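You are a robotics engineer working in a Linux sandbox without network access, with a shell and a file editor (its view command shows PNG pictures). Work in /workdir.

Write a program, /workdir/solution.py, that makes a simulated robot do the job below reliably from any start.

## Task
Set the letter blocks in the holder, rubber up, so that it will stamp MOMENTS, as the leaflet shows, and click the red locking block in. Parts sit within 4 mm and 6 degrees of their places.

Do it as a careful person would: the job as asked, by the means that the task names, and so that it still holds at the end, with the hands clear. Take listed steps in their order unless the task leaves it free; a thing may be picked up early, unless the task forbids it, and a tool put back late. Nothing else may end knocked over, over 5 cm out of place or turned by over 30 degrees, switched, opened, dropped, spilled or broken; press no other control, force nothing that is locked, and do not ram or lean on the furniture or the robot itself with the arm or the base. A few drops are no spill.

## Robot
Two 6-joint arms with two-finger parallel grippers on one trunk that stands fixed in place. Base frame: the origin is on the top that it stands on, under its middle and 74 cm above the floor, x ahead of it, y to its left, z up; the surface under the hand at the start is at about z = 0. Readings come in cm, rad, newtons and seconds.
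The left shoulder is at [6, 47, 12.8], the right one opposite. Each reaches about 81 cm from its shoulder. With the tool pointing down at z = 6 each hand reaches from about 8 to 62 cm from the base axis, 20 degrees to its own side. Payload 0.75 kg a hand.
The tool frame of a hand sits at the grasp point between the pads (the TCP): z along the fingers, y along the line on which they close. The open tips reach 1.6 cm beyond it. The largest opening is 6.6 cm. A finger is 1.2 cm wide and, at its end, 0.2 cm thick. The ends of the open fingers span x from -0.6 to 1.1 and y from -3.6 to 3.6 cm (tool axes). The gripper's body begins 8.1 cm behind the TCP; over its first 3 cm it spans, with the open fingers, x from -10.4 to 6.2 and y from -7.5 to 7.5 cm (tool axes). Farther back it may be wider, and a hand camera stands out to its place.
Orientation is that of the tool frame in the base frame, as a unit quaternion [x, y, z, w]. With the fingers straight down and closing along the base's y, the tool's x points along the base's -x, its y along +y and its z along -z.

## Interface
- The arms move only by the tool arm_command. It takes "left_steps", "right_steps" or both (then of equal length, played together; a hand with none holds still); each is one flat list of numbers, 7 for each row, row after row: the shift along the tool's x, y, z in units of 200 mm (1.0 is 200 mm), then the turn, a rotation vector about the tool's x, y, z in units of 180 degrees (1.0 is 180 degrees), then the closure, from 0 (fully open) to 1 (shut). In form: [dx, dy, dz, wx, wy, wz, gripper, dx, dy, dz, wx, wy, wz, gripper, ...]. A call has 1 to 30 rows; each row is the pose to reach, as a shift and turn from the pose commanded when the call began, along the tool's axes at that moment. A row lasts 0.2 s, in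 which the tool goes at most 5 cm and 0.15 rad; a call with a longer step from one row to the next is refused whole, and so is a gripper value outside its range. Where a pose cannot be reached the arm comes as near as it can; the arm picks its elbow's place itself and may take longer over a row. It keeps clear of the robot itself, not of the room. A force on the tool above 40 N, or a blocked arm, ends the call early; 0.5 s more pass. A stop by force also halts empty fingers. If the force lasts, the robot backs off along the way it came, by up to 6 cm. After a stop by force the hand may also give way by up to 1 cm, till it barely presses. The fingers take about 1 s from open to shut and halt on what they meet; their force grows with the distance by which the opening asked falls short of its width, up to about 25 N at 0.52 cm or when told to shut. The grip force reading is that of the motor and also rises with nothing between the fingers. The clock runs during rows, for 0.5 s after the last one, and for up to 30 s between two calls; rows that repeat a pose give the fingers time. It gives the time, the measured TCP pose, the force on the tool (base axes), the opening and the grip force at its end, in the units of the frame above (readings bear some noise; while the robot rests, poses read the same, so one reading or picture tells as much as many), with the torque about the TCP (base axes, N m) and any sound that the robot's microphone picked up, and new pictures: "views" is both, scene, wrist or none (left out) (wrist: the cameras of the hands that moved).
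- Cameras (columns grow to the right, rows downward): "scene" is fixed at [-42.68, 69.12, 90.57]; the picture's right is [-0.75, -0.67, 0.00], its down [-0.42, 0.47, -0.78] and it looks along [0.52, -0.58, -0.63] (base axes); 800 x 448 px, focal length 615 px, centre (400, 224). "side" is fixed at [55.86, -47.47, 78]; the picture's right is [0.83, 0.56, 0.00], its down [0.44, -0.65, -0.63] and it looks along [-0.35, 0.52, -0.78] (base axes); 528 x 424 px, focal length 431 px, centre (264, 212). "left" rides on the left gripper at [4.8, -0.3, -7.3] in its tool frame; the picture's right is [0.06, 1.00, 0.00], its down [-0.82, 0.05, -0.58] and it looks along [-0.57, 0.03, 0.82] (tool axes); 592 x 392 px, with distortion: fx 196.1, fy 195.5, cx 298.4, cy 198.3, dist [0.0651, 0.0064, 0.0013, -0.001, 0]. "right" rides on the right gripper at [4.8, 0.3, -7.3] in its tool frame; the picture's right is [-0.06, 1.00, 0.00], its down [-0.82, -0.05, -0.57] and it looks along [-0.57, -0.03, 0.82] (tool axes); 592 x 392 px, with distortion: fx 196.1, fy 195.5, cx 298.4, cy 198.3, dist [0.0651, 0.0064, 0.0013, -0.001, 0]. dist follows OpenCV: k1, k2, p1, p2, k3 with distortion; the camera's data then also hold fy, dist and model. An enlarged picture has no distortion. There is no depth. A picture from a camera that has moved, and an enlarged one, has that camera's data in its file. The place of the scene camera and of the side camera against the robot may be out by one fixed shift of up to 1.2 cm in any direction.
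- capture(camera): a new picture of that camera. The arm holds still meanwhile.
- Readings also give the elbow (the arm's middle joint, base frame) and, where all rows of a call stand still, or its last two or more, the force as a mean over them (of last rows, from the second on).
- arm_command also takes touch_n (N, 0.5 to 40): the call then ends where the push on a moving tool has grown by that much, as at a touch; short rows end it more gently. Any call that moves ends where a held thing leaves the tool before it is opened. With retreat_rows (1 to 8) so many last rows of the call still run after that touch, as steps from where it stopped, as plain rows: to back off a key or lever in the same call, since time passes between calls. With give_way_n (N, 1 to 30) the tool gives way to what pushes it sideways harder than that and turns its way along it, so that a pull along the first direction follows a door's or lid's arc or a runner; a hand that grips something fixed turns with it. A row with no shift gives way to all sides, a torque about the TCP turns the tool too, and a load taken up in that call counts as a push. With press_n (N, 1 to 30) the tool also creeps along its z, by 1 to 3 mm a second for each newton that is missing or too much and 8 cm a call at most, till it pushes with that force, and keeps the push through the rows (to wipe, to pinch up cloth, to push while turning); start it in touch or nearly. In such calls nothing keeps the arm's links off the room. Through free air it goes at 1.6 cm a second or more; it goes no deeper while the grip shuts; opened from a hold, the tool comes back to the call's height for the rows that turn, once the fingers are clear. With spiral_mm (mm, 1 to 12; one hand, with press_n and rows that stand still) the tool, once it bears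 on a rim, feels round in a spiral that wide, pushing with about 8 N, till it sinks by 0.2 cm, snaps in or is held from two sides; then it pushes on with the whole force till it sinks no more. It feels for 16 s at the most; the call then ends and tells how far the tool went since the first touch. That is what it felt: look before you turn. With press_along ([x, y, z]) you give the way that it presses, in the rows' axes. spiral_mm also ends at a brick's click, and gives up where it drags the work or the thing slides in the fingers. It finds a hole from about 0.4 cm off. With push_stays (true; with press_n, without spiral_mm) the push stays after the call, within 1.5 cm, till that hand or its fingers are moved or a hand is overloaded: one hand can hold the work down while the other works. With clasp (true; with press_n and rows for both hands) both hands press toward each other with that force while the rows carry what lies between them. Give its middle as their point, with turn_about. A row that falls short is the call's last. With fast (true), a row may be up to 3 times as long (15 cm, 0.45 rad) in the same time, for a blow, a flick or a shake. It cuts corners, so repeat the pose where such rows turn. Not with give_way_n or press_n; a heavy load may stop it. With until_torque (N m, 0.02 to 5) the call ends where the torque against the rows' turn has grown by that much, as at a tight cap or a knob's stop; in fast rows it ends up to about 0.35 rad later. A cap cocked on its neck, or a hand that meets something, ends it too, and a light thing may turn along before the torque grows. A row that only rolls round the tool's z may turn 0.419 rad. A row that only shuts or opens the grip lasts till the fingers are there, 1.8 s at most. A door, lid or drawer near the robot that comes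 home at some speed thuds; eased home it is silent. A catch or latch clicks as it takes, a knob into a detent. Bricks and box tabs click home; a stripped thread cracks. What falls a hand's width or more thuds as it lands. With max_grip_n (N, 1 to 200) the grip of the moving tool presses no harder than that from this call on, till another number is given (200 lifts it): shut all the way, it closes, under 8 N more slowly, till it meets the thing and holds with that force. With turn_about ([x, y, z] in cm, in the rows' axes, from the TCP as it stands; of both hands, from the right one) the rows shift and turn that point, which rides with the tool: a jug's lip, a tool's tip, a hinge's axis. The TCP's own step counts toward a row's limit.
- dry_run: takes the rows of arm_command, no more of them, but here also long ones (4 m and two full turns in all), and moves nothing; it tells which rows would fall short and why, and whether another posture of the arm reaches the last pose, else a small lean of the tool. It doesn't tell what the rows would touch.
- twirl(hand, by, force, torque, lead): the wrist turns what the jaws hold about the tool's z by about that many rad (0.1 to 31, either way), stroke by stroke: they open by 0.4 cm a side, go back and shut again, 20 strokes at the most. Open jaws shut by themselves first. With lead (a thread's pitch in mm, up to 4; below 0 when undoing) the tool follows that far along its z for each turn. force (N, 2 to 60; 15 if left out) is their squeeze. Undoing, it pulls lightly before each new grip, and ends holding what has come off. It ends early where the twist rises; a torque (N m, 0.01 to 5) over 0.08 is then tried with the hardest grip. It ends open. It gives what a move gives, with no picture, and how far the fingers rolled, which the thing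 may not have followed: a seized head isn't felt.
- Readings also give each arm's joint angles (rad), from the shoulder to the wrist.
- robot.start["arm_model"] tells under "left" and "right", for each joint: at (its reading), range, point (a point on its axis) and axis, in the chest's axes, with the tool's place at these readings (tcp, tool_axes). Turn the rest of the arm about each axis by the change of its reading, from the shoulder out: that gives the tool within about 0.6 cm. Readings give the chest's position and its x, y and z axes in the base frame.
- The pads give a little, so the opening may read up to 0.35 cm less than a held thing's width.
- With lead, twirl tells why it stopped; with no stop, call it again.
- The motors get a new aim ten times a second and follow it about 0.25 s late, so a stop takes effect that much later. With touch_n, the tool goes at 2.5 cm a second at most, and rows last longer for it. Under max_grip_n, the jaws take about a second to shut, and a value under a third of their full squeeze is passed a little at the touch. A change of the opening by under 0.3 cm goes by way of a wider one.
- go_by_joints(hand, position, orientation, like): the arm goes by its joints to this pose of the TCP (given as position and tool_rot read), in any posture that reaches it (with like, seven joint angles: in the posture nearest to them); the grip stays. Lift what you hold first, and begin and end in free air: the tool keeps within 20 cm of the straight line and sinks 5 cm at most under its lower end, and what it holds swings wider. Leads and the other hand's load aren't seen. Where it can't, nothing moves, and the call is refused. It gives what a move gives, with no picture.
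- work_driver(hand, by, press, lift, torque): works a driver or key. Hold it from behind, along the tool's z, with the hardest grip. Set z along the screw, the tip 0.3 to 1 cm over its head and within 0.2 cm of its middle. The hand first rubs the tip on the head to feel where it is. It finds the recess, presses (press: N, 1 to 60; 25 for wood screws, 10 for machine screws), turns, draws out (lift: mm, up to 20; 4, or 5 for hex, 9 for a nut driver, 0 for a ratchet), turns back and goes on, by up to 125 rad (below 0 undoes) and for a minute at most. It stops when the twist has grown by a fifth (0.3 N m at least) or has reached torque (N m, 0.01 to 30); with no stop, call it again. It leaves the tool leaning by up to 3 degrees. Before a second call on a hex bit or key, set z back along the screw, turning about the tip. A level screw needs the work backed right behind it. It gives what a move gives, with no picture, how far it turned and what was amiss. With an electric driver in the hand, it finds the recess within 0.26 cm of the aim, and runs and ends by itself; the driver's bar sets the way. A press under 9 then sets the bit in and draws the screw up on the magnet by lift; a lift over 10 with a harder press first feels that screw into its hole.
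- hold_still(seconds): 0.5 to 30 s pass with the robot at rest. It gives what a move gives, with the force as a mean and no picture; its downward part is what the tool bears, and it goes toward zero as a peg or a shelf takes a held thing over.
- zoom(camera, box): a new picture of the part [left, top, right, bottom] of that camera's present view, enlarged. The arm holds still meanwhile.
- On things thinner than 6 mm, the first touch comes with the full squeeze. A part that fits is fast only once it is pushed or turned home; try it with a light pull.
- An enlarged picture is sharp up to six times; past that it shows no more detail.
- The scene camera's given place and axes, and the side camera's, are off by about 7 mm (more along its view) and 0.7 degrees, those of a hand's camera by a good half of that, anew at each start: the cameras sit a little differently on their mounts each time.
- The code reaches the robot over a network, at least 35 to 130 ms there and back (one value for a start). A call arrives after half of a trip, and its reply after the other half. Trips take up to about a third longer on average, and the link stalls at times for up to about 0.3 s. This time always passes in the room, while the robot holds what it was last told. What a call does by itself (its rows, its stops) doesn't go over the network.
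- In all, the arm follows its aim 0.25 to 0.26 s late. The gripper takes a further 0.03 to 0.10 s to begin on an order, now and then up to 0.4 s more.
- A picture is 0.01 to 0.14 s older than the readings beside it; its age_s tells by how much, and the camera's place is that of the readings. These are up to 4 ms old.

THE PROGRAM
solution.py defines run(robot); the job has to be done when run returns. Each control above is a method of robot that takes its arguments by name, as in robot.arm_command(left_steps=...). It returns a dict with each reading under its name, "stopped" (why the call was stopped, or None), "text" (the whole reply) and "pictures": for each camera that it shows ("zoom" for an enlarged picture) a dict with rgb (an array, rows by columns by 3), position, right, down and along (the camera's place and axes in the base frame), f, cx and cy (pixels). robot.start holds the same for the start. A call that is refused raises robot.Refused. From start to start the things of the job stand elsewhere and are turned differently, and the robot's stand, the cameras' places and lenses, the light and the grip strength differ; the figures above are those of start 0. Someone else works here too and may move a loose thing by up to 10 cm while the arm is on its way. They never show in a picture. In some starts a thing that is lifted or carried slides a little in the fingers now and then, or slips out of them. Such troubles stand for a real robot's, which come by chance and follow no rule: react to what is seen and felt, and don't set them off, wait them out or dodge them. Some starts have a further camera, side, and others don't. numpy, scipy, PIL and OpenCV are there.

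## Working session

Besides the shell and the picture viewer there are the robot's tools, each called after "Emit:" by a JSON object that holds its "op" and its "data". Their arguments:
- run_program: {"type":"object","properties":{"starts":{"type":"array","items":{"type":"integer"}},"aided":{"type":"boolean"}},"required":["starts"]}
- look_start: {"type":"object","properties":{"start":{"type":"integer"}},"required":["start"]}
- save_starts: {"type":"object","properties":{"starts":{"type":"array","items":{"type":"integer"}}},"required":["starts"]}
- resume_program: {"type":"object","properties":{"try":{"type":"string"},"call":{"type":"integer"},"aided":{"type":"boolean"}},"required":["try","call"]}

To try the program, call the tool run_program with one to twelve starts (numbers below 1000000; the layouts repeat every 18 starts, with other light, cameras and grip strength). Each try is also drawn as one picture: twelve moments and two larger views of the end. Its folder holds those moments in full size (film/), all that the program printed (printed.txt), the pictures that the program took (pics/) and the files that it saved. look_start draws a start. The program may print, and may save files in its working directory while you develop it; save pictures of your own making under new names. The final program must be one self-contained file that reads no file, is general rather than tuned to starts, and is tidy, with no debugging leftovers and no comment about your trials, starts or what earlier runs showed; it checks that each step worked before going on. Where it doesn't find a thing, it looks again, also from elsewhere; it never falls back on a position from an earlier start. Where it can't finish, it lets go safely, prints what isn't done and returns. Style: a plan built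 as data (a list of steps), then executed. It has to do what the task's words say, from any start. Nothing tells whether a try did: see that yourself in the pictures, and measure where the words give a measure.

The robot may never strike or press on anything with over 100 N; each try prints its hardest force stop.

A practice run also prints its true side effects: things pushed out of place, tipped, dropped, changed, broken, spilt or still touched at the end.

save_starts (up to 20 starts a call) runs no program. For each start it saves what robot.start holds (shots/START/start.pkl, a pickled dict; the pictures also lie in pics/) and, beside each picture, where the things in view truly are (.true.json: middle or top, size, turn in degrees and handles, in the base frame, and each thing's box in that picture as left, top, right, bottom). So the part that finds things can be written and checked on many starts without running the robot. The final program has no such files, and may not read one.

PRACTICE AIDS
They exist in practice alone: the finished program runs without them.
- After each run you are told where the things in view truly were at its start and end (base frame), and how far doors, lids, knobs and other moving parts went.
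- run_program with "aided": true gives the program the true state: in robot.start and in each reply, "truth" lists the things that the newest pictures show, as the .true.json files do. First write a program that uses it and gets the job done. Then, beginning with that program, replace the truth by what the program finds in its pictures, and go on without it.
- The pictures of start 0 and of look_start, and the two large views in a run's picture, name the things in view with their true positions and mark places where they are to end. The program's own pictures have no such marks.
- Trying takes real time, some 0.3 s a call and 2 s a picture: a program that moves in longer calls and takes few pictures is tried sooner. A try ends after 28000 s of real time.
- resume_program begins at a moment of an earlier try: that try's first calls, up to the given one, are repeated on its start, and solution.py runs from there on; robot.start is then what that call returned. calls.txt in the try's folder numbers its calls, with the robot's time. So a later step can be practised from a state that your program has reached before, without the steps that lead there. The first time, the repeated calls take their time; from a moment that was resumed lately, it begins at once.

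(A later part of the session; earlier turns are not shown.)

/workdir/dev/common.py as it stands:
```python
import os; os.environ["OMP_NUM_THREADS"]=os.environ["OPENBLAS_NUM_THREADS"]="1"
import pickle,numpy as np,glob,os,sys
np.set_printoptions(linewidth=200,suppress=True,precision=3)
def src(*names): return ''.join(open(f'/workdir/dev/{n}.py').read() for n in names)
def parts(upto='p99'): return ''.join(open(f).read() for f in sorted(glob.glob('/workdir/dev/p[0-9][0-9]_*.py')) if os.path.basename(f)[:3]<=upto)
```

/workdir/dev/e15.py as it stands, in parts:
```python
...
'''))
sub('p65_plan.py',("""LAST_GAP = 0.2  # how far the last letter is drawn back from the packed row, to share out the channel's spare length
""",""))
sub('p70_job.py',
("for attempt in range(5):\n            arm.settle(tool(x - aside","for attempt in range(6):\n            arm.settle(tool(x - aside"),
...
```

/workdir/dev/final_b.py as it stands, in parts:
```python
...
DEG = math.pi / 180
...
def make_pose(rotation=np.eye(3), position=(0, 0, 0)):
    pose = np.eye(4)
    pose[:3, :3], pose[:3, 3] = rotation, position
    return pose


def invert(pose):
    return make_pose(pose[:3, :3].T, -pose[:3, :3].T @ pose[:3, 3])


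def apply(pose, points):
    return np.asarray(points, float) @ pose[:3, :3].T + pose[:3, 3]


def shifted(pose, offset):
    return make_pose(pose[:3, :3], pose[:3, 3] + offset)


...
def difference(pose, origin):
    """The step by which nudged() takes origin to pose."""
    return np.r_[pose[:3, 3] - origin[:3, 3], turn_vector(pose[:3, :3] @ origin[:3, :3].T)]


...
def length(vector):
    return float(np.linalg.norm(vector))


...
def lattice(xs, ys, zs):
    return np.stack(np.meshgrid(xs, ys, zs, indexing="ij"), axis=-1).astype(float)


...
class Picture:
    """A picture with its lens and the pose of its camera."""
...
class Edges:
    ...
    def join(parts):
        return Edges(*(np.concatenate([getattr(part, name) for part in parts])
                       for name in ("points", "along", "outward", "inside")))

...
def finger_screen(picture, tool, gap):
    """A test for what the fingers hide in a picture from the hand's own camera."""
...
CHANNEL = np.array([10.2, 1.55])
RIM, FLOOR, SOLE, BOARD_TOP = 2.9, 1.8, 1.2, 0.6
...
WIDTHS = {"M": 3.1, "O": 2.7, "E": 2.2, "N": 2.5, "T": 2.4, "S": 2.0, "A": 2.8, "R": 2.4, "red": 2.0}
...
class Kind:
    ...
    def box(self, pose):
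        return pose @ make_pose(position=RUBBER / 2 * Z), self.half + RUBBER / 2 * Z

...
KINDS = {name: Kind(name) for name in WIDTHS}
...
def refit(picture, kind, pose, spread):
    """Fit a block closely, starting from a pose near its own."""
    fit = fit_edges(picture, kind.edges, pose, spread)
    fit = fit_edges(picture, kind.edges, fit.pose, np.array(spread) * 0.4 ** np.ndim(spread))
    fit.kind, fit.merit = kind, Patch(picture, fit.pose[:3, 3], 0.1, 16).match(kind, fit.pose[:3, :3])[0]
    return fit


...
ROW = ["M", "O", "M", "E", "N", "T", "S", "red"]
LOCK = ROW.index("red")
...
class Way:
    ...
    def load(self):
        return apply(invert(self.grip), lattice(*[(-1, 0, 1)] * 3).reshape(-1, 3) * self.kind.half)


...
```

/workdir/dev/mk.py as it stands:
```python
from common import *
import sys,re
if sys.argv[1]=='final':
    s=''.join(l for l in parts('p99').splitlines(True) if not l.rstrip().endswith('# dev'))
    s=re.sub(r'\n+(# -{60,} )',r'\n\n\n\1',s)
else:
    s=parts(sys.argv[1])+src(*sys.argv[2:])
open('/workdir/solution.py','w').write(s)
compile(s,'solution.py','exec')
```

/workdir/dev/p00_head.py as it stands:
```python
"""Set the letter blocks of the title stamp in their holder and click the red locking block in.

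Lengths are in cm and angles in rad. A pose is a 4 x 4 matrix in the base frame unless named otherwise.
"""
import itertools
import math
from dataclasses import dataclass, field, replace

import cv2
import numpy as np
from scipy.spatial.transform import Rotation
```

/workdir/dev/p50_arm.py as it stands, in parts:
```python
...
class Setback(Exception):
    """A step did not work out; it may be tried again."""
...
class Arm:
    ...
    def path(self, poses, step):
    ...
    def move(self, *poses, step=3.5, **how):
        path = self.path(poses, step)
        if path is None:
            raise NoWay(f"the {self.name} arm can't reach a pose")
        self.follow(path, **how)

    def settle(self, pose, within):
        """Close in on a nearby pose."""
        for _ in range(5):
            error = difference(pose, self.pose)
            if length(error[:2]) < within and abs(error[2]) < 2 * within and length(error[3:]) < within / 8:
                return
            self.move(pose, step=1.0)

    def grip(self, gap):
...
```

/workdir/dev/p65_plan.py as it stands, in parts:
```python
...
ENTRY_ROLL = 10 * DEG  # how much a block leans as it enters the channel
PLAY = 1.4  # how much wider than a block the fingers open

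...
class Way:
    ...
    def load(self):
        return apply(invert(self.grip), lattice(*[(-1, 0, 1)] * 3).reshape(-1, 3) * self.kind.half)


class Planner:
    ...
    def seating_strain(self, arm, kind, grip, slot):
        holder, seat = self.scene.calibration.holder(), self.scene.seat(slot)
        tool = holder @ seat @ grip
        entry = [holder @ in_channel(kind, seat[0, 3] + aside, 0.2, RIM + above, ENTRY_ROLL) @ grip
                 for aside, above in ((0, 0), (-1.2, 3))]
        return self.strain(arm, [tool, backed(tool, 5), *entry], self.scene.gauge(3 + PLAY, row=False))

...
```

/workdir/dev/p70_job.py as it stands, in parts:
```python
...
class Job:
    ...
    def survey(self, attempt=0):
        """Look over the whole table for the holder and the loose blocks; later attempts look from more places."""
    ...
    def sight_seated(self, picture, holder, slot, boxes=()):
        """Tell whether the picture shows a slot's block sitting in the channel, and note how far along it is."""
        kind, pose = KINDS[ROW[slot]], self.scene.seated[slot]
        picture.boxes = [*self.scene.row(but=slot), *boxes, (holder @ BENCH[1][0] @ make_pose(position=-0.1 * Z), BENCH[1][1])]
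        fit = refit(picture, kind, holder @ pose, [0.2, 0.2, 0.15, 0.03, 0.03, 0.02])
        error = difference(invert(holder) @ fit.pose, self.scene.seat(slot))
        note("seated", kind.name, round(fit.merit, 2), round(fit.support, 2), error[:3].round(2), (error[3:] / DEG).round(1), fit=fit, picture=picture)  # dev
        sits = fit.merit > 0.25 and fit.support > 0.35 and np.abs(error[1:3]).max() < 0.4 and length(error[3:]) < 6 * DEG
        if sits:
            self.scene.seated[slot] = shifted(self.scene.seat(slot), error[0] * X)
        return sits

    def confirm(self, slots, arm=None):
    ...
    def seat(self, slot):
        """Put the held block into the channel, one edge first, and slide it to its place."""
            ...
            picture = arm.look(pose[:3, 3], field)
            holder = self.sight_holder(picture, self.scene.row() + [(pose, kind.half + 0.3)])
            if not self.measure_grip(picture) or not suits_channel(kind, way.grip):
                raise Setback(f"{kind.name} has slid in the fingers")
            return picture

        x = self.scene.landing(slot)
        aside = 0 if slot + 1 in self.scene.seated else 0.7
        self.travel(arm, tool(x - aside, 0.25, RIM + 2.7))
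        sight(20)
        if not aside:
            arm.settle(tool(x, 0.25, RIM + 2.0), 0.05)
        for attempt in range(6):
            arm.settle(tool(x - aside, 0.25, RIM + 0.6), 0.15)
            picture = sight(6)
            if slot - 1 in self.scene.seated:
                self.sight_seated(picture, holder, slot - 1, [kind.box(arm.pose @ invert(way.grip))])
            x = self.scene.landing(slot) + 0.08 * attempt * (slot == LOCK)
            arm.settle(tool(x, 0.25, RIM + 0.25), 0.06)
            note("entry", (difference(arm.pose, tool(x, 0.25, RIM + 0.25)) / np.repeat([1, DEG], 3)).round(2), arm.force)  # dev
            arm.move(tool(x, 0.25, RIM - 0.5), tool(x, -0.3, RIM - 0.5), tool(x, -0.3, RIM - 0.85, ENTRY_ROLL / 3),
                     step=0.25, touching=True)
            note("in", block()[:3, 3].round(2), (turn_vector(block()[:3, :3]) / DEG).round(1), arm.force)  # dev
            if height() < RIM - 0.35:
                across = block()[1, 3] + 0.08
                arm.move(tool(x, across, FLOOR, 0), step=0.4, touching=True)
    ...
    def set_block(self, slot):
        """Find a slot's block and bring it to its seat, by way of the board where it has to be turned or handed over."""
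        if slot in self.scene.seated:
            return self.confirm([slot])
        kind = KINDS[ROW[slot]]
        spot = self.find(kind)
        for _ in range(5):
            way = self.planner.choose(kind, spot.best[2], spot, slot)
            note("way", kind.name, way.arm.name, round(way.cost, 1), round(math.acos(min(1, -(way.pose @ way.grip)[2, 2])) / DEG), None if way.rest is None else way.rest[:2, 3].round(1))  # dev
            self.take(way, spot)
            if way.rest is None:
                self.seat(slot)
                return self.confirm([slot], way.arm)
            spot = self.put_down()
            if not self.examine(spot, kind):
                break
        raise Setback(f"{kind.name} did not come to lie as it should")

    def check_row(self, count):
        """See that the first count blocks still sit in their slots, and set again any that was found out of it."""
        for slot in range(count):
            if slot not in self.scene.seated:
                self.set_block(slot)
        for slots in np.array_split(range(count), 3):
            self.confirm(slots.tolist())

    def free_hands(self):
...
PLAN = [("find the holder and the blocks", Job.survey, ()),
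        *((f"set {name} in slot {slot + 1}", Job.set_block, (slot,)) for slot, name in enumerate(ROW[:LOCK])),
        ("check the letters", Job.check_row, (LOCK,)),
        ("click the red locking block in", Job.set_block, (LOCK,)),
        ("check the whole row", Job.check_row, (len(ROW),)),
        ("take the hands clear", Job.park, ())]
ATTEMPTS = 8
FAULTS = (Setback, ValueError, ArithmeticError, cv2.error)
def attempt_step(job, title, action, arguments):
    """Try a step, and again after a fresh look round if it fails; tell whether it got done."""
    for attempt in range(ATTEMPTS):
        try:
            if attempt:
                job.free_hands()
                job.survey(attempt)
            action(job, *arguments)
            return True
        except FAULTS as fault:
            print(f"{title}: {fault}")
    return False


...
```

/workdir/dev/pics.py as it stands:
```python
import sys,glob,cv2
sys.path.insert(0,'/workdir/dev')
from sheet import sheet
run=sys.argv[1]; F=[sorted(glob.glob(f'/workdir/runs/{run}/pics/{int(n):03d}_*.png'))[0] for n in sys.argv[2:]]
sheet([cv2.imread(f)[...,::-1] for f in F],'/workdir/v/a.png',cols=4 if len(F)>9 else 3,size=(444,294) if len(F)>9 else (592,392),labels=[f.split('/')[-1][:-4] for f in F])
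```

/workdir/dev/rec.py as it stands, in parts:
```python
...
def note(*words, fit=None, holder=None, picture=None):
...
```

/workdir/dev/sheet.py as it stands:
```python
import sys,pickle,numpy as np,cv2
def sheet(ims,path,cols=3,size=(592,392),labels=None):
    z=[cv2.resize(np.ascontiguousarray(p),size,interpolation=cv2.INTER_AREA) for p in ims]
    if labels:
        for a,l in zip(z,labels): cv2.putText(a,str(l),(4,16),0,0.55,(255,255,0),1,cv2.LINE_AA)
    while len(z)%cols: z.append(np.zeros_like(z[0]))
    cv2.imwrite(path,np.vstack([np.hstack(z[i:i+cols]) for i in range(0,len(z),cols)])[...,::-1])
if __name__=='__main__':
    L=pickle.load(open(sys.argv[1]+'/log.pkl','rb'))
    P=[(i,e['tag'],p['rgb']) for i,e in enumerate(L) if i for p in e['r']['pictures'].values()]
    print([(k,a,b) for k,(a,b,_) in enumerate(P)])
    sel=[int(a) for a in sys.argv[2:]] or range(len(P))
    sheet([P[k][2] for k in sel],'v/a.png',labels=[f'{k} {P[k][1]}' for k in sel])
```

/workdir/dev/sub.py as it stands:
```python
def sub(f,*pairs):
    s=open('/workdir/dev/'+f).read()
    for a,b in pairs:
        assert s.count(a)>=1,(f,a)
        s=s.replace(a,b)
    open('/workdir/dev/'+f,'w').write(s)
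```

```bash
cd /workdir/runs/029_start1014; grep -c "" calls.txt; head -3 calls.txt | cut -c1-200; paste <(grep "zoom\|capture" calls.txt | awk '{print $1,$2,$4}') <(ls pics | grep png | grep -v "^000") | sed -n '58,100p' | tr '\n' ';'; echo; sed -n '196,232p' calls.txt | awk '{printf "%s:%s:%s ", $1,$2,substr($4,1,3)}'
```

```text
693
1 0.9 s go_by_joints
2 5.3 s arm_command
3 6.0 s go_by_joints
210 422.3 zoom	245_zoom.png;212 429.4 zoom	248_zoom.png;214 432.1 zoom	250_zoom.png;216 434.3 zoom	252_zoom.png;220 444.1 zoom	256_zoom.png;224 452.6 zoom	261_zoom.png;232 467.7 capture	269_left.png;234 470.2 capture	271_left.png;236 472.4 capture	273_left.png;238 474.9 capture	275_left.png;240 477.8 capture	278_left.png;244 484.1 capture	282_right.png;246 486.6 capture	284_right.png;248 488.9 capture	286_right.png;250 491.3 capture	288_right.png;252 494.2 capture	290_right.png;254 512.3 zoom	293_zoom.png;257 519.9 zoom	296_zoom.png;260 524.1 zoom	299_zoom.png;262 526.4 zoom	301_zoom.png;267 536.6 zoom	306_zoom.png;272 543.9 zoom	312_zoom.png;276 552.8 zoom	316_zoom.png;283 566.2 capture	323_left.png;285 568.7 capture	325_left.png;287 571.0 capture	328_left.png;289 573.5 capture	330_left.png;291 576.3 capture	332_left.png;293 579.0 capture	334_left.png;295 582.0 capture	336_left.png;297 584.5 capture	338_left.png;299 586.7 capture	340_left.png;301 589.2 capture	342_left.png;305 595.4 capture	346_right.png;307 597.9 capture	348_right.png;309 600.1 capture	350_right.png;311 602.6 capture	353_right.png;313 605.5 capture	355_right.png;315 608.2 capture	357_right.png;317 611.0 capture	359_right.png;319 613.5 capture	361_right.png;321 615.7 capture	363_right.png;323 618.2 capture	365_right.png;
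196:398.8:arm 197:398.9:zoo 198:400.9:arm 199:402.4:arm 200:404.0:arm 201:405.6:arm 202:410.1:arm 203:412.1:arm 204:414.0:arm 205:415.6:arm 206:417.4:arm 207:419.3:arm 208:419.4:zoo 209:422.3:arm 210:422.3:zoo 211:429.4:arm 212:429.4:zoo 213:432.0:arm 214:432.1:zoo 215:434.2:arm 216:434.3:zoo 217:436.8:arm 218:439.2:arm 219:444.0:arm 220:444.1:zoo 221:446.0:arm 222:450.5:arm 223:452.5:arm 224:452.6:zoo 225:454.5:arm 226:456.2:arm 227:458.0:arm 228:460.2:arm 229:464.0:arm 230:465.9:arm 231:467.7:arm 232:467.7:cap 
```

```bash
cd /workdir; cat > solution.py <<'EOF'
def run(robot):
    print(robot.start["text"][:900])
    for cam in ("scene", "side"):
        try:
            r = robot.capture(camera=cam)
        except robot.Refused as e:
            continue
        print(cam, [(t["name"].split()[0], t["centre"], t["yaw"], t["tilt"]) for t in r["truth"] if "block" in t["name"] or "holder" in t["name"]])
EOF
```

```text
(no output)
```

Emit:
{"op": "resume_program", "data": {"try": "029_start1014", "call": 218, "aided": true}}

```text
start 1014: the program ran to its end; ended at 438 s after 2 calls; force stops 0; side effects: set s6 is still touched; picture: runs/031_start1014/film.png
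truly, at the start (base frame, cm): pink letter block middle [6.8, -6.7, 2.0], turned -8.0 degrees; yellow letter block middle [5.7, 7.0, 1.9], turned 138.0 degrees; pink letter block middle [34.6, 11.8, 1.8], turned 45.0 degrees; green letter block middle [31.1, -20.1, 2.0], turned -48.0 degrees; blue letter block middle [2.8, -19.9, 1.4], turned -151.0 degrees; orange letter block middle [29.0, -28.2, 2.0], turned 176.0 degrees; white letter block middle [19.2, -20.4, 2.0], turned 164.0 degrees; red locking block middle [29.9, -8.8, 1.9], turned -18.0 degrees; green twine spool middle [51.5, 49.0, 2.5], turned 90.0 degrees; folded cream baby top middle [30.2, 68.6, 3.4], turned -89.0 degrees; folded blue baby top middle [30.4, 68.8, 1.4], turned -91.0 degrees; cream keepsake tray middle [30.2, 69.0, 1.3], turned -90.0 degrees; grey letter block middle [20.0, -26.0, 2.0], turned -78.0 degrees; letter stamp holder middle [15.5, -6.0, 1.8], turned -90.0 degrees; blue project board middle [20.0, -6.0, 0.7], turned -90.0 degrees
truly, at the end (base frame, cm): pink letter block middle [15.4, -14.8, 3.2], turned -90.0 degrees; yellow letter block middle [15.4, -11.9, 3.2], turned 90.0 degrees; pink letter block middle [15.4, -9.0, 3.2], turned -90.0 degrees; green letter block middle [15.4, -6.3, 3.2], turned -90.0 degrees; blue letter block middle [15.3, -3.6, 3.2], turned 90.0 degrees; orange letter block middle [15.3, -1.2, 3.2], turned -90.0 degrees; white letter block middle [19.5, -20.5, 7.8], turned 164.0 degrees; red locking block middle [29.9, -8.8, 1.9], turned -18.0 degrees; grey letter block middle [20.0, -26.0, 2.0], turned -78.0 degrees; letter stamp holder middle [15.4, -6.1, 1.8], turned -90.0 degrees; blue project board middle [20.0, -6.0, 0.7], turned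 -90.0 degrees; purple letter block middle [26.0, -2.5, 2.0], turned -95.0 degrees; folded cream baby top middle [30.2, 68.6, 3.4], turned -89.0 degrees; green twine spool middle [51.5, 49.0, 2.5], turned 90.0 degrees; title stamp leaflet middle [48.2, -4.4, 13.3], turned -90.0 degrees; folded blue baby top middle [30.4, 68.8, 1.4], turned -91.0 degrees
time_s: 437.4
left_position: [27.36, 43.51, 22.52]
left_tool_rot: [0.712, 0.702, -0.001, 0.025]
left_wrist_force: [-0.4, 0.2, 0.4]
left_ft_torque: [-0.01, 0.02, 0.0]
left_finger_gap: 4.41
left_finger_force: 0.1
left_joint angles: [0.133, -0.499, 0.0, 2.054, 0.031, 1.548, -1.452]
left_elbow: [-2.95, 48.15, 42.17]
right_position: [19.58, -20.14, 9.75]
right_tool_rot: [0.097, 0.995, 0.012, -0.003]
right_wrist_force: [0.5, -0.1, -0.5]
right_ft_torque: [-0.06, 0.02, 0.03]
right_finger_gap: 2.89
right_finger_force: 25.2
right_joint angles: [1.093, -0.099, 0.0, 2.138, 0.017, 1.084, 1.279]
right_elbow: [7.17, -44.48, 43.4]
right joints allow a turn about the tool's z of: [1.745, -4.189]
chest position: [0.01, 0.01, 12.81]
chest axes: [[1.0, 0.0, 0.0], [0.0, 1.0, 0.0], [0.0, 0.0, 1.0]]
scene [('pink', [15.4, -14.8, 3.2], -90.0, 0), ('yellow', [15.4, -11.9, 3.2], 90.0, 0), ('pink', [15.4, -9.0, 3.2], -90.0, 0), ('green', [15.4, -6.3, 3.2], -90.0, 0), ('blue', [15.3, -3.6, 3.2], 90.0, 0), ('orange', [15.3, -1.2, 3.2], -90.0, 0), ('white', [19.5, -20.5, 7.8], 164.0, 0), ('red', [29.9, -8.8, 1.9], -18.0, 0), ('grey', [20.0, -26.0, 2.0], -78.0, 0), ('letter', [15.4, -6.1, 1.8], -90.0, 0), ('purple', [26.0, -2.5, 2.0], -95.0, 0)]
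side [('pink', [15.4, -14.8, 3.2], -90.0, 0), ('yellow', [15.4, -11.9, 3.2], 90.0, 0), ('pink', [15.4, -9.0, 3.2], -90.0, 0), ('green', [15.4, -6.3, 3.2], -90.0, 0), ('blue', [15.3, -3.6, 3.2], 90.0, 0), ('orange', [15.3, -1.2, 3.2], -90.0, 0), ('white', [19.5, -20.5, 7.8], 164.0, 0), ('red', [29.9, -8.8, 1.9], -18.0, 0), ('grey', [20.0, -26.0, 2.0], -78.0, 0), ('letter', [15.4, -6.1, 1.8], -90.0, 0), ('purple', [26.0, -2.5, 2.0], -95.0, 0)]
```

Emit:
{"op": "resume_program", "data": {"try": "029_start1014", "call": 219, "aided": true}}

```text
start 1014: the program ran to its end; ended at 442 s after 2 calls; force stops 0; side effects: set s6 is still touched; picture: runs/032_start1014/film.png
truly, at the start (base frame, cm): pink letter block middle [6.8, -6.7, 2.0], turned -8.0 degrees; yellow letter block middle [5.7, 7.0, 1.9], turned 138.0 degrees; pink letter block middle [34.6, 11.8, 1.8], turned 45.0 degrees; green letter block middle [31.1, -20.1, 2.0], turned -48.0 degrees; blue letter block middle [2.8, -19.9, 1.4], turned -151.0 degrees; orange letter block middle [29.0, -28.2, 2.0], turned 176.0 degrees; white letter block middle [19.2, -20.4, 2.0], turned 164.0 degrees; red locking block middle [29.9, -8.8, 1.9], turned -18.0 degrees; green twine spool middle [51.5, 49.0, 2.5], turned 90.0 degrees; folded cream baby top middle [30.2, 68.6, 3.4], turned -89.0 degrees; folded blue baby top middle [30.4, 68.8, 1.4], turned -91.0 degrees; cream keepsake tray middle [30.2, 69.0, 1.3], turned -90.0 degrees; grey letter block middle [20.0, -26.0, 2.0], turned -78.0 degrees; letter stamp holder middle [15.5, -6.0, 1.8], turned -90.0 degrees; blue project board middle [20.0, -6.0, 0.7], turned -90.0 degrees
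truly, at the end (base frame, cm): pink letter block middle [15.4, -14.8, 3.2], turned -90.0 degrees; yellow letter block middle [15.4, -11.9, 3.2], turned 90.0 degrees; pink letter block middle [15.4, -9.0, 3.2], turned -90.0 degrees; green letter block middle [15.4, -6.3, 3.2], turned -90.0 degrees; blue letter block middle [15.3, -3.6, 3.2], turned 90.0 degrees; orange letter block middle [15.3, -1.2, 3.2], turned -90.0 degrees; white letter block middle [15.2, 2.3, 6.7], turned -90.0 degrees; red locking block middle [29.9, -8.8, 1.9], turned -18.0 degrees; letter stamp holder middle [15.4, -6.1, 1.8], turned -90.0 degrees; blue project board middle [20.0, -6.0, 0.7], turned -90.0 degrees; purple letter block middle [26.0, -2.5, 2.0], turned -95.0 degrees; grey letter block middle [20.0, -26.0, 2.0], turned -78.0 degrees; folded cream baby top middle [30.2, 68.6, 3.4], turned -89.0 degrees; green twine spool middle [51.5, 49.0, 2.5], turned 90.0 degrees; folded blue baby top middle [30.4, 68.8, 1.4], turned -91.0 degrees; title stamp leaflet middle [48.2, -4.4, 13.3], turned -90.0 degrees
time_s: 442.2
left_position: [27.36, 43.51, 22.52]
left_tool_rot: [0.712, 0.702, -0.001, 0.025]
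left_wrist_force: [-0.4, 0.2, 0.4]
left_ft_torque: [-0.01, 0.02, 0.0]
left_finger_gap: 4.41
left_finger_force: 0.1
left_joint angles: [0.133, -0.499, 0.0, 2.054, 0.031, 1.548, -1.452]
left_elbow: [-2.95, 48.15, 42.17]
right_position: [14.51, 3.01, 8.93]
right_tool_rot: [0.731, -0.676, 0.058, -0.071]
right_wrist_force: [0.2, -2.0, -1.0]
right_ft_torque: [0.06, -0.01, 0.02]
right_finger_gap: 2.89
right_finger_force: 25.2
right_joint angles: [1.473, 0.541, 0.0, 1.262, -0.187, 1.3, -0.131]
right_elbow: [7.77, -26.58, 35.7]
right joints allow a turn about the tool's z of: [3.142, -2.793]
chest position: [0.01, 0.01, 12.81]
chest axes: [[1.0, 0.0, 0.0], [0.0, 1.0, 0.0], [0.0, 0.0, 1.0]]
scene [('pink', [15.4, -14.8, 3.2], -90.0, 0), ('yellow', [15.4, -11.9, 3.2], 90.0, 0), ('pink', [15.4, -9.0, 3.2], -90.0, 0), ('green', [15.4, -6.3, 3.2], -90.0, 0), ('blue', [15.3, -3.6, 3.2], 90.0, 0), ('orange', [15.3, -1.2, 3.2], -90.0, 0), ('white', [15.2, 2.3, 6.7], -90.0, 11), ('red', [29.9, -8.8, 1.9], -18.0, 0), ('letter', [15.4, -6.1, 1.8], -90.0, 0), ('purple', [26.0, -2.5, 2.0], -95.0, 0), ('grey', [20.0, -26.0, 2.0], -78.0, 0)]
side [('pink', [15.4, -14.8, 3.2], -90.0, 0), ('yellow', [15.4, -11.9, 3.2], 90.0, 0), ('pink', [15.4, -9.0, 3.2], -90.0, 0), ('green', [15.4, -6.3, 3.2], -90.0, 0), ('blue', [15.3, -3.6, 3.2], 90.0, 0), ('orange', [15.3, -1.2, 3.2], -90.0, 0), ('white', [15.2, 2.3, 6.7], -90.0, 11), ('red', [29.9, -8.8, 1.9], -18.0, 0), ('letter', [15.4, -6.1, 1.8], -90.0, 0), ('purple', [26.0, -2.5, 2.0], -95.0, 0), ('grey', [20.0, -26.0, 2.0], -78.0, 0)]
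```

```bash
cd /workdir/dev; python - <<'EOF'
from common import *
log=pickle.load(open('../runs/030_start1014/log.pkl','rb')); notes=open('../runs/030_start1014/notes.txt').read().splitlines()
i0=[i for i,l in enumerate(notes) if ' way S ' in l][0]
print('\n'.join(l[:130] for l in notes[i0:i0+9]))
EOF
```

```text
[210] way S right 0.1 1 None
[212] follow 1.36 0.68 [ 0.39 -0.39 -0.13] [-1.2  1.1  0.1]
[214] follow 1.38 0.66 [ 0.05  0.05 -0.03] [-0.1 -0.  -0. ]
[216] follow 1.38 0.63 [ 0.03  0.02 -0.04] [-0.   0.2  0.2]
[217] took 2.91 [-0.05  0.02  0.03]
[220] holder 0.76 116 [-0.01  0.   -0.02] [ 0.   0.1 -0. ]
[220] grip 1.11 0.72 [-0.02  0.01 -0.01  0.03  0.52  0.39]
[223] holder 0.62 54 [ 0.01 -0.    0.01] [ 0. -0. -0.]
[223] grip 1.0 0.63 [ 0.02 -0.   -0.03 -0.05 -0.56 -0.24]
```

```bash
cd /workdir; python dev/pics.py 029_start1014 256 306 312 379 385 449 454 521 526 591 597 663; sed -n '262,277p' runs/029_start1014/calls.txt | awk '{printf "%s:%s:%s ", $1,$2,substr($4,1,3)}'; for n in 256 306 312 379 385 449 454 521 526 591 597 663; do python -c "
import json;d=json.load(open('runs/029_start1014/pics/${n}_zoom.json'));print($n,d['position'],end='; ')"; done
```

```text
262:526.4:zoo 263:528.2:arm 264:530.5:arm 265:532.9:arm 266:536.6:arm 267:536.6:zoo 268:538.8:arm 269:540.5:arm 270:542.3:arm 271:543.9:arm 272:543.9:zoo 273:546.2:arm 274:550.9:arm 275:552.7:arm 276:552.8:zoo 277:554.8:arm 256 [13.6, -2.24, 16.01]; 306 [13.01, -2.28, 15.76]; 312 [13.37, -2.29, 14.39]; 379 [12.88, -2.43, 15.97]; 385 [13.26, -2.24, 14.32]; 449 [13.14, -2.41, 15.91]; 454 [13.57, -2.3, 14.2]; 521 [13.2, -2.31, 15.87]; 526 [13.58, -2.24, 14.16]; 591 [14.23, -11.56, 16.22]; 597 [14.42, -11.24, 14.35]; 663 [14.35, -12.4, 16.02]; 
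```

View /workdir/v/a.png

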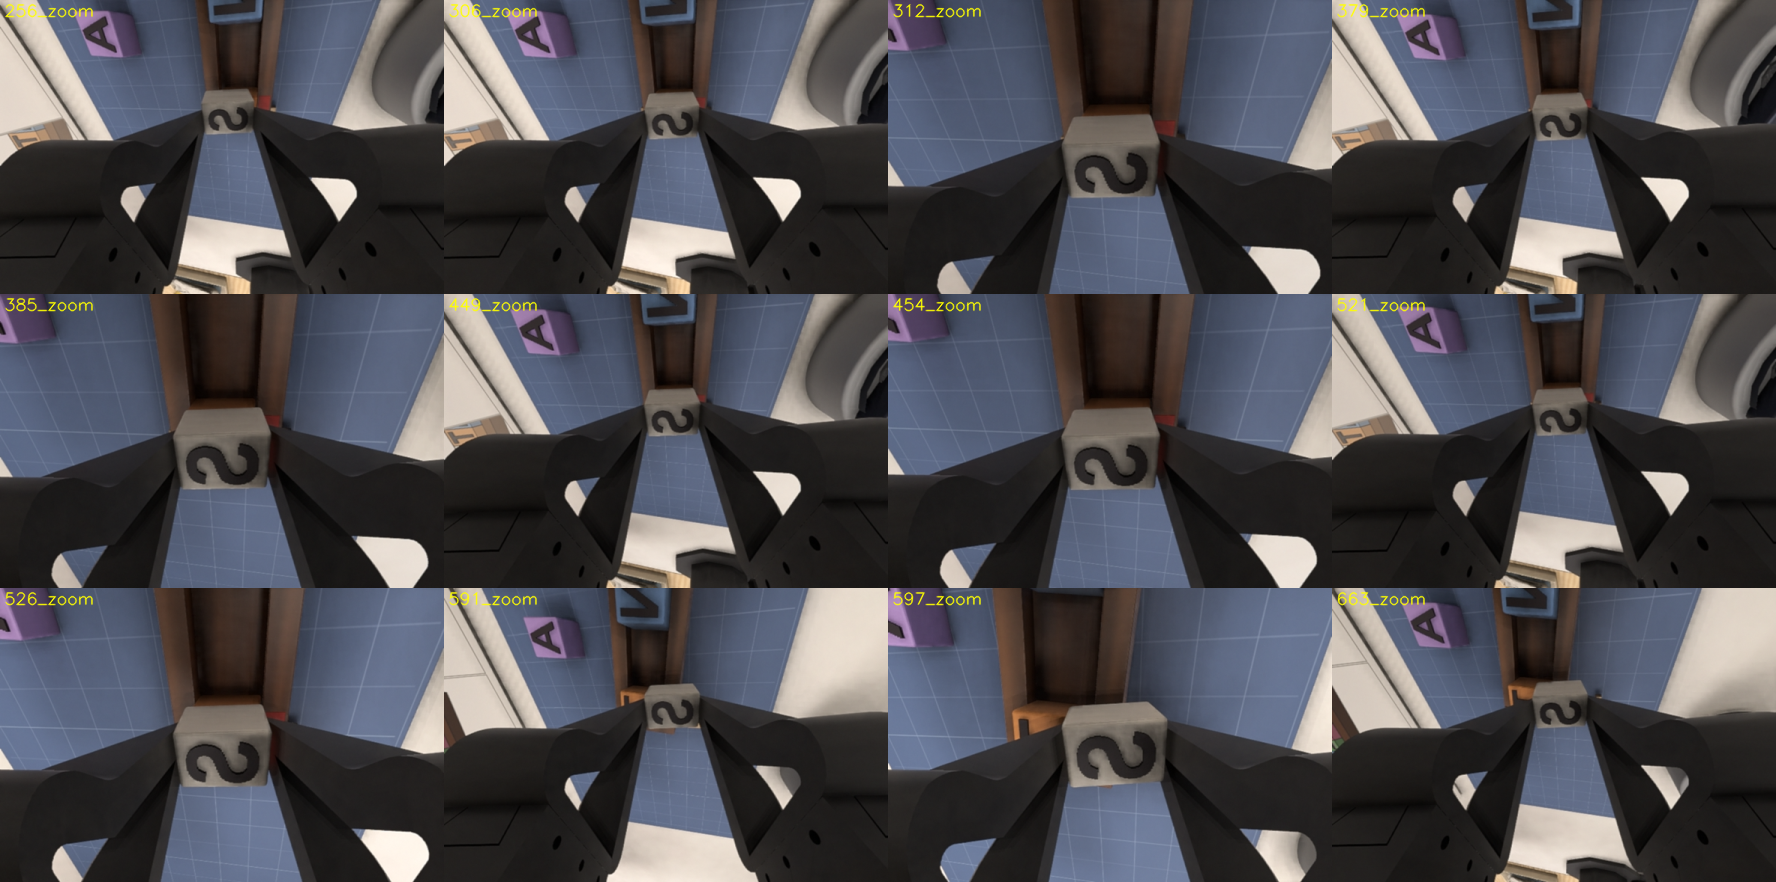

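```bash
cd /workdir/dev; python - <<'EOF'
import glob,re,numpy as np
G=[];S=[];C=[]
for f in sorted(glob.glob('../runs/0[23]*/notes.txt')):
    L=open(f).read().splitlines()
    for i,l in enumerate(L):
        w=l.split()
        nums=[float(x) for x in re.findall(r'-?\d+\.?\d*',l.split(']',1)[1])]
        if w[1]=='grip': G.append((f[8:-10],w[0],nums))
        if w[1]=='seated' and w[2]!='red':
            ok=nums[0]>0.25 and nums[1]>0.35 and max(map(abs,nums[3:5]))<0.4 and np.linalg.norm(nums[5:8])<6
            (S if L[i-1].split()[1]=='grip' else C).append((ok,f[8:-10],l))
print(len(G)); 
for r,c,n in G:
    if abs(n[4])>0.3 or abs(n[2])>0.3 or abs(n[6])>6: print(r,c,n)
print('entry',len(S),sum(not s[0] for s in S)); [print(*s[1:]) for s in S if not s[0]]
print('confirm',len(C),sum(not s[0] for s in C)); [print(*s[1:]) for s in C if not s[0]]
EOF
```

```text
505
020_start1 [109] [1.2, 0.49, -0.05, -0.16, 0.34, -0.23, 5.15, -0.29]
020_start1 [113] [1.61, 0.52, -1.18, 0.16, 1.43, -0.37, -18.81, 0.35]
020_start1 [340] [1.28, 0.48, -0.04, 0.0, -0.02, 0.16, -6.53, 0.64]
020_start13 [41] [1.59, 0.75, -0.03, 0.02, 0.32, 0.12, 0.7, -0.17]
020_start13 [140] [1.24, 0.75, -0.06, -0.0, 0.42, -0.2, 0.85, 0.15]
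020_start13 [230] [1.04, 0.5, -0.59, -0.03, 0.6, 1.72, 0.59, 1.03]
020_start13 [250] [1.59, 0.71, -0.15, 0.01, 0.52, -0.02, 3.85, 0.07]
022_start12 [40] [1.68, 0.73, -0.14, 0.0, 0.5, 0.13, 0.43, 0.48]
022_start12 [280] [0.92, 0.68, -0.04, 0.02, 0.16, -1.57, 6.95, -0.89]
022_start15 [127] [1.74, 0.67, -0.08, -0.01, 0.43, -0.02, 2.4, -0.12]
022_start15 [230] [1.55, 0.74, -0.18, -0.01, 0.35, -0.19, 1.47, 0.05]
022_start2 [39] [1.66, 0.62, 0.0, 0.01, 0.41, 0.14, 2.75, 0.31]
022_start7 [69] [1.64, 0.78, 0.07, 0.01, 0.44, -0.32, -1.43, -0.24]
024_start10 [255] [0.82, 0.71, -0.15, 0.01, 0.39, 0.64, 2.47, -0.79]
024_start14 [266] [0.89, 0.65, -0.12, 0.01, 0.43, -0.05, 4.22, -0.35]
025_start118 [354] [0.91, 0.72, -0.05, 0.04, 0.16, -0.0, 6.55, -0.58]
025_start128 [274] [1.01, 0.57, 0.04, -0.02, 0.37, 1.78, 6.35, 0.7]
026_start128 [446] [0.99, 0.65, 0.23, -0.01, 0.17, 1.7, 7.64, 0.22]
026_start137 [93] [1.55, 0.7, -0.03, 0.02, 0.33, -0.12, 2.52, -0.14]
028_start11 [130] [1.66, 0.72, -0.06, -0.02, 0.32, 0.32, 0.92, -0.03]
028_start11 [273] [0.86, 0.66, 0.01, 0.03, 0.65, 0.23, 1.37, -0.68]
028_start13 [188] [1.04, 0.65, -0.05, 0.0, 1.0, -0.05, 4.99, -0.59]
030_start1014 [70] [1.44, 0.75, -0.12, -0.01, 0.39, -0.04, -1.9, -0.14]
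entry 200 6
020_start5 [164] seated E -0.15 0.67 [-0.04  0.06  0.  ] [ 1.6 -2.4  0.9]
022_start12 [158] seated E 0.03 0.62 [-0.3   0.05  0.03] [-0.1 -1.3  0.4]
022_start6 [127] seated O -0.14 0.66 [-0.08 -0.11  0.03] [-3.3  1.   0.3]
024_start14 [131] seated M -0.33 0.96 [ 0.02 -0.02 -0.01] [-0.5 -0.  -0. ]
024_start9 [98] seated O 0.19 0.77 [-0.01  0.06  0.05] [-0.1 -2.7 -0. ]
030_start1014 [119] seated O -0.25 0.0 [ 0.12  0.   -0.  ] [0. 0. 0.]
confirm 526 1
020_start13 [304] seated S -0.86 0.21 [-0.47  0.37 -0.07] [-1.8  0.6 -1. ]
```

```bash
cd /workdir/dev; cat common.py; cat > t_empty.py <<'EOF'
from common import *
G={}; exec(parts('p99'),G); globals().update({k:v for k,v in G.items() if not k.startswith('__')})
out=[]
for run in sys.argv[1:]:
    log=pickle.load(open(f'../runs/{run}/log.pkl','rb')); N=pickle.load(open(f'../runs/{run}/notes.pkl','rb'))
    seen=set()
    for i,(text,c,_,pose,info) in enumerate(N):
        w=text.split()
        if w[1]=='seated' and N[i-1][0].split()[1]=='holder':
            holder=N[i-1][3]; x=(invert(holder)@pose)[0,3]
            edges=np.cumsum([0]+[WIDTHS[n] for n in ROW]); mid=CHANNEL[0]-(edges[:-1]+edges[1:])/2
            slot=int(np.argmin(abs(mid-x)))
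            if slot in seen or slot>=6: continue
            seen.add(slot)
            p=Picture(list(log[c][2]['pictures'].values())[0],info[1]); p.pose=info[2]; p.fingers=finger_screen(p,info[3],info[4])
            kind=KINDS[ROW[slot+1]]; p.boxes=[*info[5],KINDS[ROW[slot]].box(pose)]
            f=refit(p,kind,holder@make_pose(position=(mid[slot+1],0,FLOOR+1.3)),[0.2,0.2,0.15,0.03,0.03,0.02])
            out.append((kind.name,round(f.merit,2),round(f.support,2),f.count))
    del log
print(out)
EOF
timeout 500 python t_empty.py 028_start3 028_start8 028_start13 030_start1014 024_start9
```

```text
import os; os.environ["OMP_NUM_THREADS"]=os.environ["OPENBLAS_NUM_THREADS"]="1"
import pickle,numpy as np,glob,os,sys
np.set_printoptions(linewidth=200,suppress=True,precision=3)
def src(*names): return ''.join(open(f'/workdir/dev/{n}.py').read() for n in names)
def parts(upto='p99'): return ''.join(open(f).read() for f in sorted(glob.glob('/workdir/dev/p[0-9][0-9]_*.py')) if os.path.basename(f)[:3]<=upto)
[('O', -0.91, 0.07, 193), ('M', -1.23, 0.08, 282), ('E', -0.59, 0.14, 194), ('N', -1.21, 0.05, 253), ('T', -0.95, 0.14, 124), ('S', -0.67, 0.11, 115), ('O', -1.02, 0.17, 216), ('M', -1.03, 0.15, 296), ('E', -0.65, 0.1, 200), ('N', -1.23, 0.06, 227), ('T', -0.99, 0.16, 132), ('S', -0.33, 0.13, 156), ('O', -0.75, 0.07, 171), ('M', -1.02, 0.05, 233), ('E', -0.44, 0.13, 170), ('N', -1.05, 0.15, 252), ('T', -1.05, 0.33, 193), ('S', -0.41, 0.13, 150), ('O', -0.69, 0.06, 166), ('M', -1.37, 0.06, 270), ('E', -1.35, 0.23, 232), ('N', -0.81, 0.06, 197), ('T', -0.98, 0.14, 97), ('S', -0.48, 0.12, 174), ('O', -1.07, 0.07, 166), ('M', -1.41, 0.14, 297), ('E', -1.28, 0.2, 217), ('N', -1.26, 0.06, 236), ('T', -0.64, 0.26, 160), ('S', -0.34, 0.12, 161)]
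```

```bash
cd /workdir/dev; cat > e16.py <<'EOF'
import sys
sys.path.insert(0,'/workdir/dev')
from sub import sub
sub('p00_head.py',("import itertools\n","import copy\nimport itertools\n"))
sub('p50_arm.py',
('''        """Close in on a nearby pose."""
        for _ in range(5):
            error = difference(pose, self.pose)
            if length(error[:2]) < within and abs(error[2]) < 2 * within and length(error[3:]) < within / 8:
                return
            self.move(pose, step=1.0)
''','''        """Close in on a nearby pose through free air."""
        slack = copy.deepcopy(self.slack)
        for leeway in (1.5, 0.7, 0.5, 0.4, 0.4):
            error = difference(pose, self.pose)
            if length(error[:2]) < within and abs(error[2]) < 2 * within and length(error[3:]) < within / 8:
                return
            self.move(pose, step=1.0)
            note("settle", leeway, round(length((pose - self.pose)[:3, 3]), 2), round(length(error[:3]), 1))  # dev
            if length((pose - self.pose)[:3, 3]) > leeway:
                self.slack = slack
                raise Setback(f"something is in the way of the {self.name} hand")
'''))
sub('p65_plan.py',
("PLAY = 1.4 ","SLIDE = 1.2  # how far a carried block may slide down in the fingers\nHOVER = 4.0  # how high over the rim a block is brought\nPLAY = 1.4 "),
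('''        return apply(invert(self.grip), lattice(*[(-1, 0, 1)] * 3).reshape(-1, 3) * self.kind.half)
''','''        points = apply(invert(self.grip), lattice(*[(-1, 0, 1)] * 3).reshape(-1, 3) * self.kind.half)
        return np.vstack([points, points + SLIDE * Z])
'''),
("((0, 0), (-1.2, 3))","((0, 0), (-1.2, HOVER))"))
sub('p70_job.py',
("RIM + 2.7))","RIM + HOVER))"),
('''        """Tell whether the picture shows a slot's block sitting in the channel, and note how far along it is."""''',
 '''        """Whether a slot's block sits in the channel, or None if the picture doesn't tell; notes how far along it is."""'''),
('''        sits = fit.merit > 0.25 and fit.support > 0.35 and np.abs(error[1:3]).max() < 0.4 and length(error[3:]) < 6 * DEG
        if sits:
            self.scene.seated[slot] = shifted(self.scene.seat(slot), error[0] * X)
        return sits
''','''        if fit.merit > 0.25 and fit.support > 0.35 and np.abs(error[1:3]).max() < 0.4 and length(error[3:]) < 6 * DEG:
            self.scene.seated[slot] = shifted(self.scene.seat(slot), error[0] * X)
            return True
        return False if fit.count > 40 and fit.support < 0.4 else None
'''),
('''            if slot - 1 in self.scene.seated:
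                self.sight_seated(picture, holder, slot - 1, [kind.box(arm.pose @ invert(way.grip))])
''','''            if slot and self.sight_seated(picture, holder, slot - 1, [kind.box(arm.pose @ invert(way.grip))]) is False:
                raise Setback(f"{ROW[slot - 1]} has left its slot")
'''),
('''        if slot in self.scene.seated:
            return self.confirm([slot])
''',''),
('''    def check_row(self, count):
        """See that the first count blocks still sit in their slots, and set again any that was found out of it."""
        for slot in range(count):
            if slot not in self.scene.seated:
                self.set_block(slot)
        for slots in np.array_split(range(count), 3):
            self.confirm(slots.tolist())
''','''    def fill_row(self, count):
        """Set, in their order, those of the first count blocks that are not in their slots."""
        for slot in range(count):
            if slot not in self.scene.seated:
                self.set_block(slot)

    def check_row(self, count=0):
        """With the first count slots filled, see that each block set so far still sits in its slot."""
        self.fill_row(count)
        for _, slots in itertools.groupby(sorted(self.scene.seated), lambda slot: slot * 3 // len(ROW)):
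            self.confirm(list(slots))
'''),
("Job.set_block, (slot,))","Job.fill_row, (slot + 1,))"),
("Job.set_block, (LOCK,))","Job.fill_row, (len(ROW),))"),
("ATTEMPTS = 8","ATTEMPTS = 10"),
("""                job.survey(attempt)
""","""                job.survey(attempt)
                job.check_row()
"""))
EOF
python e16.py; cat > shove.py <<'EOF'


SHOVES = {5: 4.2, 2: 2.5, 6: 1.9, 0: 7.0}
plain_let_go, plain_confirm = Job.let_go, Job.confirm


def let_go(self):
    slot = max(self.scene.seated, default=None)
    if self.held.rest is None and slot in SHOVES:
        arm = self.held.arm
        arm.move(shifted(arm.pose, -SHOVES.pop(slot) * self.calibration.holder()[:3, 0]), step=0.5, touching=True)
        self.skip = True
        print("SHOVED", slot)
    plain_let_go(self)


def confirm(self, slots, arm=None):
    if getattr(self, "skip", False):
        self.skip = False
    else:
        plain_confirm(self, slots, arm)


Job.let_go, Job.confirm = let_go, confirm
EOF
python mk.py p99 rec shove
```

```text
(no output)
```

Emit:
{"op": "run_program", "data": {"starts": [1014,2,9], "aided": true}}

```text
start 1014: the program ran to its end; ended at 1637 s after 787 calls; force stops 0; side effects: none; picture: runs/033_start1014/film.png
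truly, at the start (base frame, cm): pink letter block middle [6.8, -6.7, 2.0], turned -8.0 degrees; yellow letter block middle [5.7, 7.0, 1.9], turned 138.0 degrees; pink letter block middle [34.6, 11.8, 1.8], turned 45.0 degrees; green letter block middle [31.1, -20.1, 2.0], turned -48.0 degrees; blue letter block middle [2.8, -19.9, 1.4], turned -151.0 degrees; orange letter block middle [29.0, -28.2, 2.0], turned 176.0 degrees; white letter block middle [19.2, -20.4, 2.0], turned 164.0 degrees; red locking block middle [29.9, -8.8, 1.9], turned -18.0 degrees; green twine spool middle [51.5, 49.0, 2.5], turned 90.0 degrees; folded cream baby top middle [30.2, 68.6, 3.4], turned -89.0 degrees; folded blue baby top middle [30.4, 68.8, 1.4], turned -91.0 degrees; cream keepsake tray middle [30.2, 69.0, 1.3], turned -90.0 degrees; grey letter block middle [20.0, -26.0, 2.0], turned -78.0 degrees; letter stamp holder middle [15.5, -6.0, 1.8], turned -90.0 degrees; blue project board middle [20.0, -6.0, 0.7], turned -90.0 degrees
truly, at the end (base frame, cm): pink letter block middle [15.3, -14.6, 3.2], turned -90.0 degrees; yellow letter block middle [15.4, -11.7, 3.2], turned 90.0 degrees; pink letter block middle [15.4, -8.8, 3.2], turned -90.0 degrees; green letter block middle [15.4, -6.1, 3.2], turned -90.0 degrees; blue letter block middle [15.4, -3.6, 3.2], turned 90.0 degrees; orange letter block middle [15.4, -1.2, 3.2], turned -90.0 degrees; white letter block middle [15.4, 1.0, 3.2], turned -90.0 degrees; red locking block middle [15.4, 3.3, 3.1], turned 90.0 degrees; grey letter block middle [20.0, -26.0, 2.0], turned -78.0 degrees; folded cream baby top middle [30.2, 68.6, 3.4], turned -89.0 degrees; green twine spool middle [51.5, 49.0, 2.5], turned 90.0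 degrees; folded blue baby top middle [30.4, 68.8, 1.4], turned -91.0 degrees; cream keepsake tray middle [30.2, 69.0, 1.3], turned -90.0 degrees; pink twine spool middle [52.5, -60.0, 2.5], turned 90.0 degrees; blue project board middle [20.0, -6.0, 0.7], turned -90.0 degrees; letter stamp holder middle [15.4, -5.9, 1.8], turned -90.0 degrees
[48] SHOVED 0
[89] set O in slot 2: M has left its slot
[128] set O in slot 2: M does not sit in its slot
[265] SHOVED 2
[282] set E in slot 4: something is in the way of the right hand
[320] set E in slot 4: M does not sit in its slot
[478] SHOVED 5
[494] set S in slot 7: something is in the way of the right hand
[535] set S in slot 7: T does not sit in its slot
[657] SHOVED 6
[671] check the letters: S does not sit in its slot
[787] Done: the row stamps MOMENTS and is locked.
sounds: 775:snap

start 2: the program ran to its end; ended at 2115 s after 1009 calls; force stops 0; side effects: none; picture: runs/033_start2/film.png
truly, at the start (base frame, cm): pink letter block middle [33.1, -34.8, 1.7], turned 167.0 degrees; yellow letter block middle [35.5, 25.2, 2.0], turned -73.0 degrees; pink letter block middle [29.9, 23.8, 2.0], turned -60.0 degrees; green letter block middle [33.4, -15.7, 2.0], turned -93.0 degrees; blue letter block middle [25.1, 18.3, 2.0], turned 39.0 degrees; orange letter block middle [44.3, 9.0, 1.8], turned 75.0 degrees; white letter block middle [19.7, -13.1, 2.0], turned 14.0 degrees; red locking block middle [14.0, -1.0, 1.3], turned -12.0 degrees; grey letter block middle [30.0, -21.0, 2.0], turned -78.0 degrees; purple letter block middle [36.0, 2.5, 2.0], turned -95.0 degrees; letter stamp holder middle [25.5, -1.0, 1.8], turned -90.0 degrees; blue project board middle [30.0, -1.0, 0.7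], turned -90.0 degrees; title stamp leaflet middle [58.0, -1.0, 13.3], turned -90.0 degrees
truly, at the end (base frame, cm): pink letter block middle [25.4, -9.6, 3.2], turned -90.0 degrees; yellow letter block middle [25.4, -6.7, 3.2], turned -90.0 degrees; pink letter block middle [25.4, -3.8, 3.2], turned -90.0 degrees; green letter block middle [25.4, -1.1, 3.2], turned -90.0 degrees; blue letter block middle [25.4, 1.4, 3.2], turned -89.0 degrees; orange letter block middle [25.4, 3.9, 3.2], turned -89.0 degrees; white letter block middle [25.4, 6.1, 3.2], turned -89.0 degrees; red locking block middle [25.4, 8.3, 3.1], turned 90.0 degrees; grey letter block middle [30.0, -21.0, 2.0], turned -78.0 degrees; folded cream baby top middle [40.3, 73.6, 3.4], turned -89.0 degrees; folded blue baby top middle [40.4, 73.8, 1.4], turned -91.0 degrees; cream keepsake tray middle [40.2, 74.0, 1.3], turned -90.0 degrees; green twine spool middle [61.5, 54.0, 2.5], turned 90.0 degrees; pink twine spool middle [62.5, -55.0, 2.5], turned 90.0 degrees
[52] SHOVED 0
[62] set O in slot 2: O is no longer where it was
[93] set O in slot 2: M does not sit in its slot
[199] set O in slot 2: O has slid in the fingers
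[297] set M in slot 3: something is in the way of the left hand
[348] set M in slot 3: M has slid in the fingers
[427] SHOVED 2
[446] set E in slot 4: something is in the way of the right hand
[484] set E in slot 4: M does not sit in its slot
[683] SHOVED 5
[702] set S in slot 7: something is in the way of the right hand
[744] set S in slot 7: T does not sit in its slot
[868] SHOVED 6
[883] check the letters: S does not sit in its slot
[1009] Done: the row stamps MOMENTS and is locked.
sounds: 995:snap

start 9: the program ran to its end; ended at 1673 s after 803 calls; force stops 0; side effects: none; picture: runs/033_start9/film.png
truly, at the start (base frame, cm): pink letter block middle [24.6, -36.7, 1.4], turned -96.0 degrees; yellow letter block middle [14.5, 29.4, 2.0], turned 8.0 degrees; pink letter block middle [26.8, 9.1, 2.0], turned 59.0 degrees; green letter block middle [39.7, -13.4, 1.8], turned 136.0 degrees; blue letter block middle [16.2, 37.5, 1.4], turned 140.0 degrees; orange letter block middle [36.0, -23.4, 2.0], turned 164.0 degrees; white letter block middle [28.6, 17.7, 2.0], turned 113.0 degrees; red locking block middle [17.7, 20.2, 1.9], turned -49.0 degrees; purple letter block middle [31.0, 2.5, 2.0], turned -95.0 degrees; letter stamp holder middle [20.5, -1.0, 1.8], turned -90.0 degrees; blue project board middle [25.0, -1.0, 0.7], turned -90.0 degrees; grey letter block middle [25.0, -21.0, 2.0], turned -78.0 degrees; title stamp leaflet middle [53.1, -4.8, 13.3], turned -89.0 degrees
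truly, at the end (base frame, cm): pink letter block middle [20.4, -9.6, 3.2], turned -90.0 degrees; yellow letter block middle [20.4, -6.7, 3.2], turned 90.0 degrees; pink letter block middle [20.4, -3.8, 3.2], turned -90.0 degrees; green letter block middle [20.4, -1.1, 3.2], turned -90.0 degrees; blue letter block middle [20.4, 1.3, 3.2], turned -90.0 degrees; orange letter block middle [20.4, 4.0, 3.2], turned -90.0 degrees; white letter block middle [20.4, 6.2, 3.2], turned -90.0 degrees; red locking block middle [20.4, 8.3, 3.1], turned 90.0 degrees; grey letter block middle [25.0, -21.0, 2.0], turned -78.0 degrees; folded cream baby top middle [35.2, 73.6, 3.4], turned -89.0 degrees; green twine spool middle [56.5, 54.0, 2.5], turned 90.0 degrees; folded blue baby top middle [35.4, 73.8, 1.4], turned -91.0 degrees; cream keepsake tray middle [35.2, 74.0, 1.3], turned -90.0 degrees; pink twine spool middle [57.5, -55.0, 2.5], turned 90.0 degrees
[51] SHOVED 0
[72] set O in slot 2: M has left its slot
[110] set O in slot 2: M does not sit in its slot
[252] SHOVED 2
[273] set E in slot 4: something is in the way of the right hand
[313] set E in slot 4: M does not sit in its slot
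[486] SHOVED 5
[506] set S in slot 7: something is in the way of the left hand
[548] set S in slot 7: T does not sit in its slot
[666] SHOVED 6
[680] check the letters: S does not sit in its slot
[803] Done: the row stamps MOMENTS and is locked.
sounds: 790:snap
```

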